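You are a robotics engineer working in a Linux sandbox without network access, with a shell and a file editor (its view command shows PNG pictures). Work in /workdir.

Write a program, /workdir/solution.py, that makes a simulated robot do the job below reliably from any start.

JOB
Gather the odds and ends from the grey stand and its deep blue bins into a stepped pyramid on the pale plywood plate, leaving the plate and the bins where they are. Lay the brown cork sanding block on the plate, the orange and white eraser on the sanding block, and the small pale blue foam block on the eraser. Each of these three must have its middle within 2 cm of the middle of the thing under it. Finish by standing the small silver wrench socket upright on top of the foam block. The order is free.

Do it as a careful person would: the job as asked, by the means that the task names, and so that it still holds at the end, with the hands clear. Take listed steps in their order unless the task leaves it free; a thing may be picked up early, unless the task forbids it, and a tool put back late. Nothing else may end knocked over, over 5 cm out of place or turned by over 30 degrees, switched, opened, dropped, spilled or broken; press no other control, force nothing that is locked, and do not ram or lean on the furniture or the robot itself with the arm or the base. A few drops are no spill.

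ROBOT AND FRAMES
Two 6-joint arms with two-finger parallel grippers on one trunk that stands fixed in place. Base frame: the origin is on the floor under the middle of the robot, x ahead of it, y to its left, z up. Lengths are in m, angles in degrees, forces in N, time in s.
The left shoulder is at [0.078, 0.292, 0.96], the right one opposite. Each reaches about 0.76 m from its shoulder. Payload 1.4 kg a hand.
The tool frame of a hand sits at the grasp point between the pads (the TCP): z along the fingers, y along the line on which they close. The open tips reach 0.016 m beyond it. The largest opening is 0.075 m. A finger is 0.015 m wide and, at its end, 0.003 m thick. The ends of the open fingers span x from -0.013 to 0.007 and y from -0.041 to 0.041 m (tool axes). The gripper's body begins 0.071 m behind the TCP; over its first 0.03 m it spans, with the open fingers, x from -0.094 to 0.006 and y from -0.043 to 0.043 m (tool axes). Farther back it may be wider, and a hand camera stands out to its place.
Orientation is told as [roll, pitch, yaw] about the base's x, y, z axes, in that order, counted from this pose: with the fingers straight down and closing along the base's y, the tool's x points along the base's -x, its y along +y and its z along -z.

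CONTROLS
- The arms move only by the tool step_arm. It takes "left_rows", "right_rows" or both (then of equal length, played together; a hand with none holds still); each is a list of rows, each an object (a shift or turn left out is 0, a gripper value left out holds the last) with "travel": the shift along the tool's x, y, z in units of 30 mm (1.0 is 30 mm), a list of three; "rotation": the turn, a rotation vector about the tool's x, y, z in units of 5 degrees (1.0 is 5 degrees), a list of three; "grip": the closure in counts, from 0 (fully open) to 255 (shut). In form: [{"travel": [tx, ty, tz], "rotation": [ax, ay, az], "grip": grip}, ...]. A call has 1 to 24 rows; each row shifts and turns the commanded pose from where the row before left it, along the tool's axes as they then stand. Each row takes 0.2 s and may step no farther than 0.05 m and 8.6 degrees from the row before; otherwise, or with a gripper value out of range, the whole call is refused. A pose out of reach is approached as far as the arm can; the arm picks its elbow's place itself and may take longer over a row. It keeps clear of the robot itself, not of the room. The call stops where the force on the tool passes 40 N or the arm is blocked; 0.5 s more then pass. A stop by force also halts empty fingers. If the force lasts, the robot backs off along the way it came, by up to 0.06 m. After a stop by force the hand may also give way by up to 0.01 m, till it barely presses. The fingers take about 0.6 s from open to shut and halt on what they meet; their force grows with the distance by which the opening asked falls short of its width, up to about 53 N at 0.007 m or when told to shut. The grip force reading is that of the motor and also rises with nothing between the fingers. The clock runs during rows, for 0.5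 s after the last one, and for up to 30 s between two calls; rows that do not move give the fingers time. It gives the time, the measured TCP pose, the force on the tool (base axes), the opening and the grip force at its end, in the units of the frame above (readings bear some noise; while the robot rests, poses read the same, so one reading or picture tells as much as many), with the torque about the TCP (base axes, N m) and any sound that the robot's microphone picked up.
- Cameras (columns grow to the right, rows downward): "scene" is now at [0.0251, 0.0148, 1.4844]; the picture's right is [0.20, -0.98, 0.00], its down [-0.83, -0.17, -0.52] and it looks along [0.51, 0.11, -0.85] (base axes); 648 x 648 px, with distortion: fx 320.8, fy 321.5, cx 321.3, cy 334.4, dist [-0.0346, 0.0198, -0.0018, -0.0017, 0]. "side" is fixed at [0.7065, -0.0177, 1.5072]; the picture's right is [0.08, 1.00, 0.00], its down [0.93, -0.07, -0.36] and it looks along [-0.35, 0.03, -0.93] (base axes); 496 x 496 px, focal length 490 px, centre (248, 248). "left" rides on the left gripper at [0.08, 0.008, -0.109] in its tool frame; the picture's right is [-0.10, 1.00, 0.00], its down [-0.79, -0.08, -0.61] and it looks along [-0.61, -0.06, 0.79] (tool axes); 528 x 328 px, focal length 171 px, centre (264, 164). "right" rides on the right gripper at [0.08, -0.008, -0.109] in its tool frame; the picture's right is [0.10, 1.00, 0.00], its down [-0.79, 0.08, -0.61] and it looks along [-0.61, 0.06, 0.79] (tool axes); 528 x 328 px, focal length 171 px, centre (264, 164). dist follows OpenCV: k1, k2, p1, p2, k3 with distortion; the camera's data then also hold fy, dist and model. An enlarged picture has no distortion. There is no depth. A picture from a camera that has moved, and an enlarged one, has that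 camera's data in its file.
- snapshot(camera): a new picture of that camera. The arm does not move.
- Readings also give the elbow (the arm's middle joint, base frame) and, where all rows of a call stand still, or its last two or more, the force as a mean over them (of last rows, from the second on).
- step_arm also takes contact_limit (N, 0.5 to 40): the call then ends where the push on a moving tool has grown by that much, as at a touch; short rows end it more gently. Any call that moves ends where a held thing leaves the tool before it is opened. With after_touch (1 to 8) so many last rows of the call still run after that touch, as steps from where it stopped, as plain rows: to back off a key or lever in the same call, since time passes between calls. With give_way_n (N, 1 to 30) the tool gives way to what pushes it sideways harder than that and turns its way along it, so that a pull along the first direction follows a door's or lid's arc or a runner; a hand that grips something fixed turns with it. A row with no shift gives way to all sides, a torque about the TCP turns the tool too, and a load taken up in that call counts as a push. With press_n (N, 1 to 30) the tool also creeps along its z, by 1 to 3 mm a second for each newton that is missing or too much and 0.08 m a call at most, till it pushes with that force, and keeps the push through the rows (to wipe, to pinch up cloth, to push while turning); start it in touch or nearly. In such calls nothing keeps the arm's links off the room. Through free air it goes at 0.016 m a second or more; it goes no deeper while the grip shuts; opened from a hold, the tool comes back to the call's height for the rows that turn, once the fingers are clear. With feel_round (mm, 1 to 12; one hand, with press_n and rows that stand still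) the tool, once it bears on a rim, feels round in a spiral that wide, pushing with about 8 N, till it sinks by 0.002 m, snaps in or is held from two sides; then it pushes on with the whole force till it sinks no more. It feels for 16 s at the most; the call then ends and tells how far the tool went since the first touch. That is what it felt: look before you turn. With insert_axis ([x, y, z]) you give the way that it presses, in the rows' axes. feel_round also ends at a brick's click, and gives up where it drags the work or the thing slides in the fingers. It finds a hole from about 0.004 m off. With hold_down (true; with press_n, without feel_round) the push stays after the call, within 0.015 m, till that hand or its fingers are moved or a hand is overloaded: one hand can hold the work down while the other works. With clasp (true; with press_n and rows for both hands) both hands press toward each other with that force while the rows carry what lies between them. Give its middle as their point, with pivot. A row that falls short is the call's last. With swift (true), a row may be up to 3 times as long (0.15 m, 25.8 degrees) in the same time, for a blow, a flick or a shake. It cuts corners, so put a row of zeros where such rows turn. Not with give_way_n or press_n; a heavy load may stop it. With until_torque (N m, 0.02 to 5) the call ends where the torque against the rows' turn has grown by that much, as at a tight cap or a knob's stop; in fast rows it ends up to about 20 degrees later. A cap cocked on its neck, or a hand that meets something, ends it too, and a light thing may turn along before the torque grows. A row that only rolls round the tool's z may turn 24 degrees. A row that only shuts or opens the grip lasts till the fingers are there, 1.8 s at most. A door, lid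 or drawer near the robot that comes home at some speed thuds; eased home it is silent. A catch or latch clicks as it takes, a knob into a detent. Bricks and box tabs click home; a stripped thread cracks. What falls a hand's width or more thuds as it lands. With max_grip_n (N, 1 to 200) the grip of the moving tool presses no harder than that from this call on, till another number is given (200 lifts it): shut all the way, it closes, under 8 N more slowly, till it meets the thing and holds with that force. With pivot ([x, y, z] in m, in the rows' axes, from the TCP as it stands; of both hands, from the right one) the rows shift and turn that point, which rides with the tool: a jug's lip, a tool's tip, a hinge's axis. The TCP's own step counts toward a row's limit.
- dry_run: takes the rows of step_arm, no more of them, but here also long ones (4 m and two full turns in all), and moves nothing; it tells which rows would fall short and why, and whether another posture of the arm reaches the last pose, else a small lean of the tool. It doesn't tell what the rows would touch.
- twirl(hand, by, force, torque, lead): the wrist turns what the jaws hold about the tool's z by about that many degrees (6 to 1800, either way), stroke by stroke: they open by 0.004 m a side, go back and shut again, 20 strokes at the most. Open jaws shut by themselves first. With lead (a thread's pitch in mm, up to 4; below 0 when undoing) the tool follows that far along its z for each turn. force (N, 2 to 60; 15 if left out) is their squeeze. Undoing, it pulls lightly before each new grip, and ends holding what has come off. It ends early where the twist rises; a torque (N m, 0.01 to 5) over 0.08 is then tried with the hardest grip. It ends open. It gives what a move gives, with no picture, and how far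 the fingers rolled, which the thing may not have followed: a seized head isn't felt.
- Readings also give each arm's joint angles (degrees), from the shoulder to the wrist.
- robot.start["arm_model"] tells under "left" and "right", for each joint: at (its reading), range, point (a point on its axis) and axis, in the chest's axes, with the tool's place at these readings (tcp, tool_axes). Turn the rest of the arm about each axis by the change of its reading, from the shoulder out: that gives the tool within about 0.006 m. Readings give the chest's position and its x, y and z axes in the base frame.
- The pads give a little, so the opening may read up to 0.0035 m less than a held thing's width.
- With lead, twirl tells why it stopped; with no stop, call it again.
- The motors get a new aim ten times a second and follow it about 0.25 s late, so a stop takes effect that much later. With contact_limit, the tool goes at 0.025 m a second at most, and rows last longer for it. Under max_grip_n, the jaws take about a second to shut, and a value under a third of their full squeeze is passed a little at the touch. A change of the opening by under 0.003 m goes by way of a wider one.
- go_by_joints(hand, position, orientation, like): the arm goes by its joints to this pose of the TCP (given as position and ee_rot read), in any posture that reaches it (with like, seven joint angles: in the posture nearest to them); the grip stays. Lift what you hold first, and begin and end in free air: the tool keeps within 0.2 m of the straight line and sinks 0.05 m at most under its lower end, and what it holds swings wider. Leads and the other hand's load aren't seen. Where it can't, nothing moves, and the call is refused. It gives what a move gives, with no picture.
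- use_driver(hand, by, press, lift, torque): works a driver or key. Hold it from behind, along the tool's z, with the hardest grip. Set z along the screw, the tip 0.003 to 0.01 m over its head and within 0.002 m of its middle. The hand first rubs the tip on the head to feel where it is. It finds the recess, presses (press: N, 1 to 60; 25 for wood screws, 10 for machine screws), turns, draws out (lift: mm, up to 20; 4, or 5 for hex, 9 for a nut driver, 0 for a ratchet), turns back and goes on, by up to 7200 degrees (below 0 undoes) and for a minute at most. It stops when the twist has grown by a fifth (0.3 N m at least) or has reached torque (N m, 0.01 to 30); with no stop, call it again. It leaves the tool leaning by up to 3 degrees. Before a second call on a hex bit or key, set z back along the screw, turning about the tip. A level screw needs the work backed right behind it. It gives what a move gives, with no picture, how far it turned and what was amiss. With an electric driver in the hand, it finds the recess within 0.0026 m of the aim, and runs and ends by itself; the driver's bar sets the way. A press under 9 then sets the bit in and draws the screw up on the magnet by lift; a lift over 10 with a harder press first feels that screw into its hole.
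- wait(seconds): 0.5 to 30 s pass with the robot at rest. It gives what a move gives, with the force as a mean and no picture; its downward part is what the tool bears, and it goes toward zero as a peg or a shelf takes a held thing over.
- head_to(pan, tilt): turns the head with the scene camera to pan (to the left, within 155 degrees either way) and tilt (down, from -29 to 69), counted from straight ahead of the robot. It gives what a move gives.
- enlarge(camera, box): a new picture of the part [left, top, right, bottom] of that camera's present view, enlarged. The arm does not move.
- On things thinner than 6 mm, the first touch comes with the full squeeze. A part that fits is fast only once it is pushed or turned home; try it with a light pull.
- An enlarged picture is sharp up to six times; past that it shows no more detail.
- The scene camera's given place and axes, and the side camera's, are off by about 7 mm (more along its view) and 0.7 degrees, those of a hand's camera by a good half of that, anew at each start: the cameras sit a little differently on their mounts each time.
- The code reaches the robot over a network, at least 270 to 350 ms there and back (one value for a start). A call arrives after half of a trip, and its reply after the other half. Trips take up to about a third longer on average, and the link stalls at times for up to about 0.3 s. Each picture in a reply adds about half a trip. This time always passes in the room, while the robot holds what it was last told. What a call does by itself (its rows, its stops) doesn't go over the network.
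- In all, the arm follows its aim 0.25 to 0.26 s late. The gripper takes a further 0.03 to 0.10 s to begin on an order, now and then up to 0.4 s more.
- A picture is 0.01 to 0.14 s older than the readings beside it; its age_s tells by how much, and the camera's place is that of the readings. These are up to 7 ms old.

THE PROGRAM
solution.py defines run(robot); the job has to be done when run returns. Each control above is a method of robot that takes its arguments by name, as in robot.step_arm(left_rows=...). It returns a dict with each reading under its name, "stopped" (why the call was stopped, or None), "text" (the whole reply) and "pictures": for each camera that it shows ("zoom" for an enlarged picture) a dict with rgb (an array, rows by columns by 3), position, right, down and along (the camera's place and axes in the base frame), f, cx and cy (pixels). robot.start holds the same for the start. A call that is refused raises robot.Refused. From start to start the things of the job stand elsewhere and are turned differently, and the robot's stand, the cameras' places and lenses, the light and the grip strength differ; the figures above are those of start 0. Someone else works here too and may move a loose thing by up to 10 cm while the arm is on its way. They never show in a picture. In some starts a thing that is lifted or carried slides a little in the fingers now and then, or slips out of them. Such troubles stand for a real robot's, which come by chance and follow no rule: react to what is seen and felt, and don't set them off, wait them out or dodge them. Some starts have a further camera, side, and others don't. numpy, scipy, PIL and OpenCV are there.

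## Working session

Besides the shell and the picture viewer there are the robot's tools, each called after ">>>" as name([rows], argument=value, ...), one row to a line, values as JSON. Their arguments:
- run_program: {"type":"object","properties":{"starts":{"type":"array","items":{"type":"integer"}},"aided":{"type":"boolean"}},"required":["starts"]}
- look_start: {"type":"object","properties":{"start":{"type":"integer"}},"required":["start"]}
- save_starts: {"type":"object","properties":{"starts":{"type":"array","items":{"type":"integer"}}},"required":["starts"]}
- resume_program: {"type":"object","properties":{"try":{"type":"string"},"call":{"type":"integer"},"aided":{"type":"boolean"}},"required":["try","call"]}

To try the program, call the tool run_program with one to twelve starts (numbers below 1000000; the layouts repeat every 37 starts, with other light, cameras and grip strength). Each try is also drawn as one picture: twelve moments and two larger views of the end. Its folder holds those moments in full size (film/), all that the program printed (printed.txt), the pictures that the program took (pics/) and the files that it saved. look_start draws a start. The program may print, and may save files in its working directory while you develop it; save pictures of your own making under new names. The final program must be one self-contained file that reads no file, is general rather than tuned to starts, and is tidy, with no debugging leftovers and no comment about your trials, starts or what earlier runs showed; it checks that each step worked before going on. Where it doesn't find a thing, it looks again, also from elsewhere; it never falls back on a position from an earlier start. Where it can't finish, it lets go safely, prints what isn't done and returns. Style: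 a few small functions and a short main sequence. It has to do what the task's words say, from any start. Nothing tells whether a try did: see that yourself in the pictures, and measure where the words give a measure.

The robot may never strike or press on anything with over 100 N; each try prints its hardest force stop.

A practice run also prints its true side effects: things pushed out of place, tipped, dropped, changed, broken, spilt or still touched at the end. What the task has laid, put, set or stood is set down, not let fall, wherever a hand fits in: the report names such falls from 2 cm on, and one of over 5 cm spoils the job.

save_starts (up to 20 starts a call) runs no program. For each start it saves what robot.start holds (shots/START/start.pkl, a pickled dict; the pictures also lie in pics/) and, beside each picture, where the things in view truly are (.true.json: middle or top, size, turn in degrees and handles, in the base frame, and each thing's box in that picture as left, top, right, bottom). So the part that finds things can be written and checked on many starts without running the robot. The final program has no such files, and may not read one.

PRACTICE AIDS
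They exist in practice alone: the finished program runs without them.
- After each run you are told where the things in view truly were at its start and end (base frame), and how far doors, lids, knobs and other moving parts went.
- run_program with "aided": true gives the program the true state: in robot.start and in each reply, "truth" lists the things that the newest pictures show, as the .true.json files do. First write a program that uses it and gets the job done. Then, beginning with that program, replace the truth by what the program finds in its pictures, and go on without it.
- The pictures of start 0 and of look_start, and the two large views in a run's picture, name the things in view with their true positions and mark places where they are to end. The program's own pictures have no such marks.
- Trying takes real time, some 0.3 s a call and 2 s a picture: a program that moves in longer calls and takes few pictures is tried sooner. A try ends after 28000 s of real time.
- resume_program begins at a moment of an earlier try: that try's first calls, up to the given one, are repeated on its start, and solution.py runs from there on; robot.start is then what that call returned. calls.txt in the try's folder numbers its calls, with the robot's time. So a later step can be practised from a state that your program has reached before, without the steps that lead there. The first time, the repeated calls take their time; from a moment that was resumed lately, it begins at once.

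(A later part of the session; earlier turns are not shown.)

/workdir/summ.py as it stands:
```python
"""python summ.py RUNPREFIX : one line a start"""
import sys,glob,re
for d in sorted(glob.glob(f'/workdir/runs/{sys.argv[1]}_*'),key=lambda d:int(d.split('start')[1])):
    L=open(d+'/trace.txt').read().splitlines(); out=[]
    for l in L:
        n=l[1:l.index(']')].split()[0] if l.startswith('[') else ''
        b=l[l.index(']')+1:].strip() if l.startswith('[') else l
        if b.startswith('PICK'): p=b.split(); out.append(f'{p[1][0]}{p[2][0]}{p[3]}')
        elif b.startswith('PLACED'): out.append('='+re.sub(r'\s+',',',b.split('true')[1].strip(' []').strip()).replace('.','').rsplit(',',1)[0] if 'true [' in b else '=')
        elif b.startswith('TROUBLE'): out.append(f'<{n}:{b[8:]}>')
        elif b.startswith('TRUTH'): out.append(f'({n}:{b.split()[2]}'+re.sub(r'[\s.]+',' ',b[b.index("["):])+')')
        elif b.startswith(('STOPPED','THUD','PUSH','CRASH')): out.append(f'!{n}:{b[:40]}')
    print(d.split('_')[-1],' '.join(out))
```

>>> run_program(starts=[16,17,18,19,20,21,22,23,24,25], aided=true)

```text
start 16: the program ran to its end; ended at 186 s after 103 calls; force stops 0; side effects: none; picture: runs/014_start16/film.png
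truly, at the start (base frame, m): sanding block middle [0.563, 0.036, 0.615], turned 180.0 degrees; plywood hatch blank middle [0.309, 0.064, 0.606], turned 32.0 degrees; eraser middle [0.337, 0.275, 0.61], turned 180.0 degrees; foam offcut middle [0.507, 0.255, 0.615], turned 180.0 degrees; wrench socket middle [0.416, -0.045, 0.614], turned 86.0 degrees; spares bin middle [0.507, 0.275, 0.662], turned 180.0 degrees; tubing bin middle [0.337, 0.275, 0.662], turned 180.0 degrees; maroon dust sheet middle [0.247, 0.501, 0.67], its own corners [[0.571, 0.532, 0.372], [-0.058, 0.516, 0.382], [-0.092, 0.474, 0.484], [0.566, 0.474, 0.492]], 7% lying open; blue parts bin middle [0.736, 0.28, 0.637], turned -169.0 degrees; spanner middle [0.738, 0.265, 0.608], turned -92.0 degrees
truly, at the end (base frame, m): sanding block middle [0.311, 0.067, 0.627], turned -149.0 degrees; plywood hatch blank middle [0.309, 0.064, 0.606], turned 32.0 degrees; eraser middle [0.308, 0.063, 0.648], turned -149.0 degrees; foam offcut middle [0.307, 0.064, 0.664], turned 32.0 degrees; wrench socket middle [0.304, 0.062, 0.689], turned 86.0 degrees; tubing bin middle [0.337, 0.275, 0.662], turned 180.0 degrees
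The stack stands.

start 17: the program ran to its end; ended at 195 s after 104 calls; force stops 0; side effects: none; picture: runs/014_start17/film.png
truly, at the start (base frame, m): sanding block middle [0.698, 0.001, 0.615], turned 180.0 degrees; plywood hatch blank middle [0.509, -0.016, 0.606], turned -82.0 degrees; eraser middle [0.4, 0.2, 0.61], turned 180.0 degrees; foam offcut middle [0.57, 0.18, 0.615], turned 180.0 degrees; wrench socket middle [0.607, -0.099, 0.614], turned -103.0 degrees; tubing bin middle [0.4, 0.2, 0.662], turned 180.0 degrees; spares bin middle [0.57, 0.2, 0.662], turned 180.0 degrees; maroon dust sheet middle [0.347, 0.501, 0.67], its own corners [[0.671, 0.532, 0.372], [0.042, 0.516, 0.382], [0.008, 0.474, 0.484], [0.666, 0.474, 0.492]], 7% lying open
truly, at the end (base frame, m): sanding block middle [0.513, -0.019, 0.627], turned -87.0 degrees; plywood hatch blank middle [0.509, -0.016, 0.606], turned -82.0 degrees; eraser middle [0.513, -0.018, 0.648], turned 138.0 degrees; foam offcut middle [0.51, -0.019, 0.664], turned -72.0 degrees; wrench socket middle [0.507, -0.021, 0.689], turned -109.0 degrees
The stack stands.

start 18: the program ran to its end; ended at 355 s after 168 calls; force stops 0; side effects: sander is still touched; picture: runs/014_start18/film.png
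truly, at the start (base frame, m): sanding block middle [0.672, -0.076, 0.615], turned 180.0 degrees; plywood hatch blank middle [0.311, -0.061, 0.606], turned -42.0 degrees; eraser middle [0.337, 0.169, 0.61], turned 180.0 degrees; foam offcut middle [0.507, 0.149, 0.615], turned 180.0 degrees; wrench socket middle [0.506, -0.124, 0.614], turned 9.0 degrees; tubing bin middle [0.337, 0.169, 0.662], turned 180.0 degrees; spares bin middle [0.507, 0.169, 0.662], turned 180.0 degrees; maroon dust sheet middle [0.247, 0.501, 0.67], its own corners [[0.571, 0.532, 0.372], [-0.058, 0.516, 0.382], [-0.092, 0.474, 0.484], [0.566, 0.474, 0.492]], 7% lying open
truly, at the end (base frame, m): sanding block middle [0.493, -0.008, 0.747], turned -116.0 degrees; plywood hatch blank middle [0.311, -0.061, 0.606], turned -42.0 degrees; eraser middle [0.337, 0.169, 0.61], turned 180.0 degrees; foam offcut middle [0.507, 0.149, 0.615], turned 180.0 degrees; wrench socket middle [0.506, -0.124, 0.614], turned 9.0 degrees; spares bin middle [0.507, 0.169, 0.662], turned 180.0 degrees; tubing bin middle [0.337, 0.169, 0.662], turned 180.0 degrees; spanner middle [0.738, 0.159, 0.608], turned -92.0 degrees; blue parts bin middle [0.736, 0.174, 0.637], turned -169.0 degrees
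the right hand was held up on its way down
the right hand was held up on its way down
the right hand was held up on its way down
the right hand was held up on its way down
the right hand was held up on its way down
the right hand was held up on its way down
the right hand was held up on its way down
the right hand was held up on its way down
the right hand was held up on its way down
the right hand was held up on its way down
the right hand was held up on its way down
the right hand was held up on its way down
the right hand was held up on its way down
the right hand was held up on its way down
the right hand was held up on its way down
the right hand was held up on its way down
the right hand was held up on its way down
the right hand was held up on its way down
the right hand was held up on its way down
the right hand was held up on its way down
the right hand was held up on its way down
Not stacked: block, eraser, foam, socket

start 19: the program ran to its end; ended at 286 s after 139 calls; force stops 0; side effects: none; picture: runs/014_start19/film.png
truly, at the start (base frame, m): sanding block middle [0.687, -0.048, 0.615], turned 180.0 degrees; plywood hatch blank middle [0.504, -0.012, 0.606], turned -136.0 degrees; eraser middle [0.387, 0.284, 0.61], turned 180.0 degrees; foam offcut middle [0.557, 0.264, 0.615], turned 180.0 degrees; wrench socket middle [0.427, -0.126, 0.614], turned 167.0 degrees; tubing bin middle [0.387, 0.284, 0.662], turned 180.0 degrees; spares bin middle [0.557, 0.284, 0.662], turned 180.0 degrees; maroon dust sheet middle [0.297, 0.501, 0.67], its own corners [[0.621, 0.532, 0.372], [-0.008, 0.516, 0.382], [-0.042, 0.474, 0.484], [0.616, 0.474, 0.492]], 7% lying open; blue parts bin middle [0.786, 0.289, 0.637], turned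 -169.0 degrees; spanner middle [0.788, 0.274, 0.608], turned -92.0 degrees
truly, at the end (base frame, m): sanding block middle [0.507, -0.012, 0.627], turned -135.0 degrees; plywood hatch blank middle [0.504, -0.012, 0.606], turned -136.0 degrees; eraser middle [0.508, -0.016, 0.648], turned -165.0 degrees; foam offcut middle [0.51, -0.018, 0.664], turned 164.0 degrees; wrench socket middle [0.509, -0.015, 0.689], turned 95.0 degrees; tubing bin middle [0.387, 0.284, 0.662], turned 180.0 degrees
the eraser is not between the fingers
the left arm stopped: stopped in row 7 (left hand): the held thing left the tool; the commanded pose is now the measured one
the eraser is not between the fingers
The stack stands.

start 20: the program ran to its end; ended at 1115 s after 306 calls; force stops 0; side effects: eraser tipped; picture: runs/014_start20/film.png
truly, at the start (base frame, m): sanding block middle [0.702, 0.077, 0.615], turned 180.0 degrees; plywood hatch blank middle [0.409, -0.107, 0.606], turned 103.0 degrees; eraser middle [0.337, 0.247, 0.61], turned 180.0 degrees; foam offcut middle [0.507, 0.227, 0.615], turned 180.0 degrees; wrench socket middle [0.52, -0.131, 0.614], turned 25.0 degrees; tubing bin middle [0.337, 0.247, 0.662], turned 180.0 degrees; spares bin middle [0.507, 0.247, 0.662], turned 180.0 degrees; maroon dust sheet middle [0.247, 0.501, 0.67], its own corners [[0.571, 0.532, 0.372], [-0.058, 0.516, 0.382], [-0.092, 0.474, 0.484], [0.566, 0.474, 0.492]], 7% lying open
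truly, at the end (base frame, m): sanding block middle [0.409, -0.108, 0.627], turned 101.0 degrees; plywood hatch blank middle [0.409, -0.107, 0.606], turned 103.0 degrees; eraser middle [0.277, 0.141, 0.61], turned 176.0 degrees; foam offcut middle [0.507, 0.227, 0.615], turned 180.0 degrees; wrench socket middle [0.52, -0.131, 0.614], turned 25.0 degrees; tubing bin middle [0.322, 0.235, 0.662], turned 176.0 degrees
the eraser is not between the fingers
the left arm stopped: stopped in row 7 (left hand): the held thing left the tool; the commanded pose is now the measured one
the eraser is not between the fingers
the eraser is not between the fingers
the right hand was held up on its way down
the right hand was held up on its way down
the right arm stopped: stopped in row 3 (right hand): the arm was blocked; the commanded pose is now the measured one
the right hand was held up on its way down
the right hand was held up on its way down
the right arm stopped: stopped in row 6 (right hand): the arm was blocked; the commanded pose is now the measured one
the right hand was held up on its way down
the right hand was held up on its way down
the right hand was held up on its way down
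the right arm stopped: stopped in row 15 (right hand): the arm was blocked; the commanded pose is now the measured one
the right hand was held up on its way down
the right hand was held up on its way down
the right arm stopped: stopped in row 6 (right hand): the arm was blocked; the commanded pose is now the measured one
the right hand was held up on its way down
the right hand was held up on its way down
the right arm stopped: stopped in row 17 (right hand): the arm was blocked; the commanded pose is now the measured one
Not stacked: eraser, foam, socket

start 21: the program ran to its end; ended at 232 s after 123 calls; force stops 0; side effects: none; picture: runs/014_start21/film.png
truly, at the start (base frame, m): sanding block middle [0.612, -0.142, 0.615], turned 180.0 degrees; plywood hatch blank middle [0.408, -0.049, 0.606], turned 170.0 degrees; eraser middle [0.387, 0.158, 0.61], turned 180.0 degrees; foam offcut middle [0.557, 0.138, 0.615], turned 180.0 degrees; wrench socket middle [0.381, -0.189, 0.614], turned 27.0 degrees; tubing bin middle [0.387, 0.158, 0.662], turned 180.0 degrees; spares bin middle [0.557, 0.158, 0.662], turned 180.0 degrees; maroon dust sheet middle [0.297, 0.501, 0.67], its own corners [[0.621, 0.532, 0.372], [-0.008, 0.516, 0.382], [-0.042, 0.474, 0.484], [0.616, 0.474, 0.492]], 7% lying open
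truly, at the end (base frame, m): sanding block middle [0.41, -0.047, 0.627], turned 171.0 degrees; plywood hatch blank middle [0.408, -0.049, 0.606], turned 170.0 degrees; eraser middle [0.412, -0.048, 0.648], turned 171.0 degrees; foam offcut middle [0.413, -0.049, 0.664], turned -9.0 degrees; wrench socket middle [0.411, -0.049, 0.689], turned 34.0 degrees
the eraser is not between the fingers
The stack stands.

start 22: the program ran to its end; ended at 286 s after 162 calls; force stops 0; side effects: none; picture: runs/014_start22/film.png
truly, at the start (base frame, m): sanding block middle [0.664, -0.076, 0.615], turned 180.0 degrees; plywood hatch blank middle [0.415, -0.003, 0.606], turned 124.0 degrees; eraser middle [0.337, 0.236, 0.61], turned 180.0 degrees; foam offcut middle [0.507, 0.216, 0.615], turned 180.0 degrees; wrench socket middle [0.427, -0.188, 0.614], turned 173.0 degrees; spares bin middle [0.507, 0.236, 0.662], turned 180.0 degrees; tubing bin middle [0.337, 0.236, 0.662], turned 180.0 degrees; maroon dust sheet middle [0.247, 0.501, 0.67], its own corners [[0.571, 0.532, 0.372], [-0.058, 0.516, 0.382], [-0.092, 0.474, 0.484], [0.566, 0.474, 0.492]], 7% lying open; blue parts bin middle [0.736, 0.241, 0.637], turned -169.0 degrees; spanner middle [0.738, 0.226, 0.608], turned -92.0 degrees
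truly, at the end (base frame, m): sanding block middle [0.414, -0.004, 0.627], turned -55.0 degrees; plywood hatch blank middle [0.415, -0.003, 0.606], turned 124.0 degrees; eraser middle [0.421, -0.009, 0.648], turned 124.0 degrees; foam offcut middle [0.416, -0.012, 0.664], turned 120.0 degrees; wrench socket middle [0.414, -0.013, 0.689], turned 169.0 degrees; tubing bin middle [0.337, 0.236, 0.662], turned 180.0 degrees
the left arm stopped: stopped in row 5 (left hand): the held thing left the tool; the commanded pose is now the measured one
the eraser is not between the fingers
the foam is not where it was
The stack stands.

start 23: the program ran to its end; ended at 177 s after 102 calls; force stops 0; side effects: none; picture: runs/014_start23/film.png
truly, at the start (base frame, m): sanding block middle [0.627, -0.003, 0.615], turned 180.0 degrees; plywood hatch blank middle [0.404, -0.07, 0.606], turned 163.0 degrees; eraser middle [0.387, 0.21, 0.61], turned 180.0 degrees; foam offcut middle [0.557, 0.19, 0.615], turned 180.0 degrees; wrench socket middle [0.551, -0.18, 0.614], turned -140.0 degrees; tubing bin middle [0.387, 0.21, 0.662], turned 180.0 degrees; spares bin middle [0.557, 0.21, 0.662], turned 180.0 degrees; maroon dust sheet middle [0.296, 0.452, 0.67], its own corners [[0.617, 0.487, 0.369], [-0.011, 0.471, 0.393], [-0.036, 0.441, 0.468], [0.619, 0.422, 0.493]], 8% lying open
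truly, at the end (base frame, m): sanding block middle [0.409, -0.072, 0.627], turned 163.0 degrees; plywood hatch blank middle [0.404, -0.07, 0.606], turned 163.0 degrees; eraser middle [0.409, -0.073, 0.648], turned 164.0 degrees; foam offcut middle [0.407, -0.071, 0.664], turned 163.0 degrees; wrench socket middle [0.4, -0.073, 0.689], turned -138.0 degrees
The stack stands.

start 24: the program ran to its end; ended at 326 s after 167 calls; force stops 0; side effects: none; picture: runs/014_start24/film.png
truly, at the start (base frame, m): sanding block middle [0.667, 0.155, 0.615], turned 180.0 degrees; plywood hatch blank middle [0.402, 0.112, 0.606], turned 155.0 degrees; eraser middle [0.387, 0.328, 0.61], turned 180.0 degrees; foam offcut middle [0.557, 0.308, 0.615], turned 180.0 degrees; wrench socket middle [0.523, -0.105, 0.614], turned -150.0 degrees; tubing bin middle [0.387, 0.328, 0.662], turned 180.0 degrees; spares bin middle [0.557, 0.328, 0.662], turned 180.0 degrees; maroon dust sheet middle [0.297, 0.501, 0.67], its own corners [[0.621, 0.532, 0.372], [-0.008, 0.516, 0.382], [-0.042, 0.474, 0.484], [0.616, 0.474, 0.492]], 7% lying open; blue parts bin middle [0.786, 0.334, 0.637], turned -169.0 degrees; spanner middle [0.788, 0.319, 0.608], turned -92.0 degrees
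truly, at the end (base frame, m): sanding block middle [0.409, 0.109, 0.627], turned 153.0 degrees; plywood hatch blank middle [0.402, 0.112, 0.606], turned 155.0 degrees; eraser middle [0.408, 0.108, 0.648], turned 153.0 degrees; foam offcut middle [0.409, 0.107, 0.664], turned 153.0 degrees; wrench socket middle [0.405, 0.106, 0.689], turned -138.0 degrees; tubing bin middle [0.387, 0.328, 0.662], turned 180.0 degrees
the foam is not where it was
The stack stands.

start 25: the program ran to its end; ended at 692 s after 284 calls; force stops 0; side effects: none; picture: runs/014_start25/film.png
truly, at the start (base frame, m): sanding block middle [0.602, -0.436, 0.615], turned 135.0 degrees; plywood hatch blank middle [0.34, -0.197, 0.606], turned 111.0 degrees; eraser middle [0.499, -0.048, 0.61], turned 135.0 degrees; foam offcut middle [0.605, -0.182, 0.615], turned 135.0 degrees; wrench socket middle [0.338, -0.379, 0.614], turned -105.0 degrees; tubing bin middle [0.499, -0.048, 0.662], turned 135.0 degrees; spares bin middle [0.619, -0.168, 0.662], turned 135.0 degrees; maroon dust sheet middle [0.599, 0.18, 0.67], its own corners [[0.851, -0.027, 0.372], [0.395, 0.406, 0.382], [0.34, 0.4, 0.484], [0.806, -0.065, 0.492]], 7% lying open
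truly, at the end (base frame, m): sanding block middle [0.657, -0.415, 0.615], turned 107.0 degrees; plywood hatch blank middle [0.34, -0.197, 0.606], turned 111.0 degrees; eraser middle [0.499, -0.048, 0.61], turned 135.0 degrees; foam offcut middle [0.624, -0.147, 0.615], turned 138.0 degrees; wrench socket middle [0.338, -0.379, 0.614], turned -105.0 degrees
the right hand was held up on its way down
the right hand was held up on its way down
the right hand was held up on its way down
the right hand was held up on its way down
the right hand was held up on its way down
the right hand was held up on its way down
the right hand was held up on its way down
the right arm cannot reach there
the right arm cannot reach there
the right arm cannot reach there
the fingers did not get round the block
the fingers did not get round the block
the right hand was held up on its way down
the right hand was held up on its way down
the right hand was held up on its way down
the right hand was held up on its way down
the right hand was held up on its way down
the right hand was held up on its way down
the right hand was held up on its way down
the right hand was held up on its way down
Not stacked: block, eraser, foam, socket
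```

```bash
cd /workdir; ls; wc -l src/*.py; python summ.py 014
```

```text
base.py
base2.py
build.sh
cal.pkl
col.py
collect6.py
dev.py
ed1.py
ed2.py
ed3.py
ed4.py
ed5.py
ed6.py
ed7.py
ed8.py
ed9.py
exp1.py
exp2.py
fr1.py
fr2.py
kin.py
lv.py
manh.py
o1.txt
o2.txt
ov.py
pics
plan0.py
runs
shots
sk1.py
sk2.py
sk3.py
sk4.py
solution.py
src
src_old
src_v1
start0
summ.py
t1.py
t10.py
t11.py
t12.py
t13.py
t14.py
t15.py
t16.py
t17.py
t18.py
t19.py
t2.py
t20.py
t3.py
t4.py
t5.py
t6.py
t7.py
t8.py
t9.py
tail.py
tools.py
tools_edit.py
  296 src/a_base.py
  216 src/b_view.py
  272 src/c_arm.py
  221 src/d_cell.py
  297 src/e_plan.py
  348 src/f_work.py
 1650 total
start16 br0.6 =2,3 el0.4 =-3,-4 fl0.5 =-1,1 sr0.0 =-3,-2
start17 br4.1 =4,-3 el1.0 =0,1 fl1.3 =-3,0 sr1.1 =-3,-2
start18 br1.0 <28:the right hand was held up on its way down> <35:the right hand was held up on its way down> <42:the right hand was held up on its way down> <49:the right hand was held up on its way down> <56:the right hand was held up on its way down> <63:the right hand was held up on its way down> <70:the right hand was held up on its way down> <77:the right hand was held up on its way down> <84:the right hand was held up on its way down> <91:the right hand was held up on its way down> <98:the right hand was held up on its way down> <105:the right hand was held up on its way down> <112:the right hand was held up on its way down> <119:the right hand was held up on its way down> <126:the right hand was held up on its way down> <133:the right hand was held up on its way down> <140:the right hand was held up on its way down> <147:the right hand was held up on its way down> <154:the right hand was held up on its way down> <161:the right hand was held up on its way down>
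start19 br2.2 =3,0 el1.0 (46:eraser[ 18 -62 0 ] tilt 0) <50:the eraser is not between the fingers> el5.0 !69:STOPPED stopped in row 7 (left hand): th <69:the left arm stopped: stopped in row 7 (left hand): the held thing left the tool; the commanded pose is now the measured one> el4.0 =3,-3 fl1.8 (115:eraser[-2 -1 0 ] tilt 0) =2,-2 sr0.3 =-1,3
start20 bl1.9 =0,-1 el0.6 (59:eraser[ 10 -70 0 ] tilt 0) <63:the eraser is not between the fingers> el4.0 (79:eraser[ 0 -2 0 ] tilt 0) (79:bin0[-1 -3 0 ] tilt 0) (82:eraser[ 0 -2 0 ] tilt 0) (82:bin0[ 0 -2 0 ] tilt 0) !85:STOPPED stopped in row 7 (left hand): th <85:the left arm stopped: stopped in row 7 (left hand): the held thing left the tool; the commanded pose is now the measured one> el10.6 (107:bin0[-4 -4 0 ] tilt 0) <107:the eraser is not between the fingers> er11.6 <116:the right hand was held up on its way down> !121:PUSH eraser left y-90 p48 r-6 [44.4 19.6 (132:eraser[-17 0 0 ] tilt 179) (132:bin0[-10 -3 0 ] tilt 0) er2.2 <155:the right hand was held up on its way down> !158:STOPPED stopped in row 3 (right hand): t <158:the right arm stopped: stopped in row 3 (right hand): the arm was blocked; the commanded pose is now the measured one> er2.9 <171:the right hand was held up on its way down> er2.9 <186:the right hand was held up on its way down> er3.9 !195:STOPPED stopped in row 6 (right hand): t <195:the right arm stopped: stopped in row 6 (right hand): the arm was blocked; the commanded pose is now the measured one> er2.9 <207:the right hand was held up on its way down> er2.9 <225:the right hand was held up on its way down> er2.9 <240:the right hand was held up on its way down> !241:STOPPED stopped in row 15 (right hand):  <241:the right arm stopped: stopped in row 15 (right hand): the arm was blocked; the commanded pose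 is now the measured one> er2.9 <254:the right hand was held up on its way down> er2.9 <269:the right hand was held up on its way down> er2.9 !278:STOPPED stopped in row 6 (right hand): t <278:the right arm stopped: stopped in row 6 (right hand): the arm was blocked; the commanded pose is now the measured one> er2.9 <290:the right hand was held up on its way down> er2.9 <305:the right hand was held up on its way down> !306:STOPPED stopped in row 17 (right hand): 
start21 br0.4 =2,3 el0.5 (43:eraser[-14 -57 0 ] tilt 0) <49:the eraser is not between the fingers> el0.9 =2,0 fl0.5 =1,-1 sr0.0 =-2,0
start22 br1.1 =-1,-1 el0.5 !61:STOPPED stopped in row 5 (left hand): th <61:the left arm stopped: stopped in row 5 (left hand): the held thing left the tool; the commanded pose is now the measured one> el0.5 =3,-1 fl0.4 (108:eraser[ 1 -2 0 ] tilt 0) <111:the foam is not where it was> fl0.0 (133:eraser[ 3 -2 0 ] tilt 0) =-5,-3 sr0.0 =-2,-1
start23 br1.0 =5,-2 el0.4 =1,-1 fl0.7 =-2,2 sr0.1 =-7,-2
start24 bl3.7 =7,-3 el0.4 =-1,-1 fl0.5 (69:foam[41 89 0 ] tilt 0) <70:the foam is not where it was> !74:PUSH foam left y-105 p-25 r18 [  6.3 -25 (87:foam[-6 21 0 ] tilt 0) !93:PUSH foam left y75 p49 r-18 [ 23.8 -11.5 (104:foam[-23 5 0 ] tilt 0) (106:foam[-2 0 0 ] tilt 0) fl1.4 =1,-1 sr0.3 =-4,-1
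start25 br0.3 <22:the right hand was held up on its way down> br0.6 <35:the right hand was held up on its way down> br0.6 <48:the right hand was held up on its way down> br0.6 <57:the right hand was held up on its way down> br0.6 <70:the right hand was held up on its way down> br0.6 <79:the right hand was held up on its way down> br0.6 <92:the right hand was held up on its way down> br0.6 (102:block[2 6 0 ] tilt 0) (105:block[ -1 -14 0 ] tilt 0) (107:block[6 2 0 ] tilt 0) (108:block[4 2 0 ] tilt 0) (110:block[-2 -1 0 ] tilt 0) (111:block[6 5 0 ] tilt 0) <112:the right arm cannot reach there> (113:block[-1 20 0 ] tilt 0) br0.6 (125:block[ 3 -21 0 ] tilt 0) (127:block[4 2 0 ] tilt 0) (129:block[2 2 0 ] tilt 0) (130:block[2 1 0 ] tilt 0) <132:the right arm cannot reach there> br0.7 (149:block[ 1 -3 0 ] tilt 0) (150:block[4 8 0 ] tilt 0) (153:block[10 8 0 ] tilt 0) <154:the right arm cannot reach there> (155:block[ 2 12 0 ] tilt 0) (155:foam[1 3 0 ] tilt 0) (155:bin1[1 3 0 ] tilt 0) br1.1 (172:foam[ 1 -2 0 ] tilt 0) (172:bin1[ 1 -3 0 ] tilt 0) (173:foam[-1 -2 0 ] tilt 0) (177:foam[1 3 0 ] tilt 0) (177:bin1[1 3 0 ] tilt 0) <179:the fingers did not get round the block> (182:foam[0 2 0 ] tilt 0) (182:bin1[-1 2 0 ] tilt 0) br1.0 (191:foam[0 2 0 ] tilt 0) (191:bin1[1 2 0 ] tilt 0) (194:block[ 1 -4 0 ] tilt 0) (196:block[7 3 0 ] tilt 0) (198:block[-1 -3 0 ] tilt 0) (198:foam[2 4 0 ] tilt 0) (198:bin1[3 4 0 ] tilt 0) (199:foam[2 4 0 ] tilt 0) (199:bin1[2 4 0 ] tilt 0) (200:block[ 5 -1 0 ] tilt 0) (202:foam[2 1 0 ] tilt 0) (204:block[ 3 -4 0 ] tilt 0) (204:foam[2 3 0 ] tilt 0) (204:bin1[3 4 0 ] tilt 0) (205:block[-1 -3 0 ] tilt 0) (205:foam[2 3 0 ] tilt 0) (205:bin1[1 3 0 ] tilt 0) <205:the fingers did not get round the block> (206:block[-1 6 0 ] tilt 0) (206:foam[ 4 11 0 ] tilt 0)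 (206:bin1[ 5 10 0 ] tilt 0) br3.3 <216:the right hand was held up on its way down> br3.3 <225:the right hand was held up on its way down> br3.3 <234:the right hand was held up on its way down> br3.1 <243:the right hand was held up on its way down> br3.3 <254:the right hand was held up on its way down> br3.0 <263:the right hand was held up on its way down> br2.9 <272:the right hand was held up on its way down> br3.3 <283:the right hand was held up on its way down>
```

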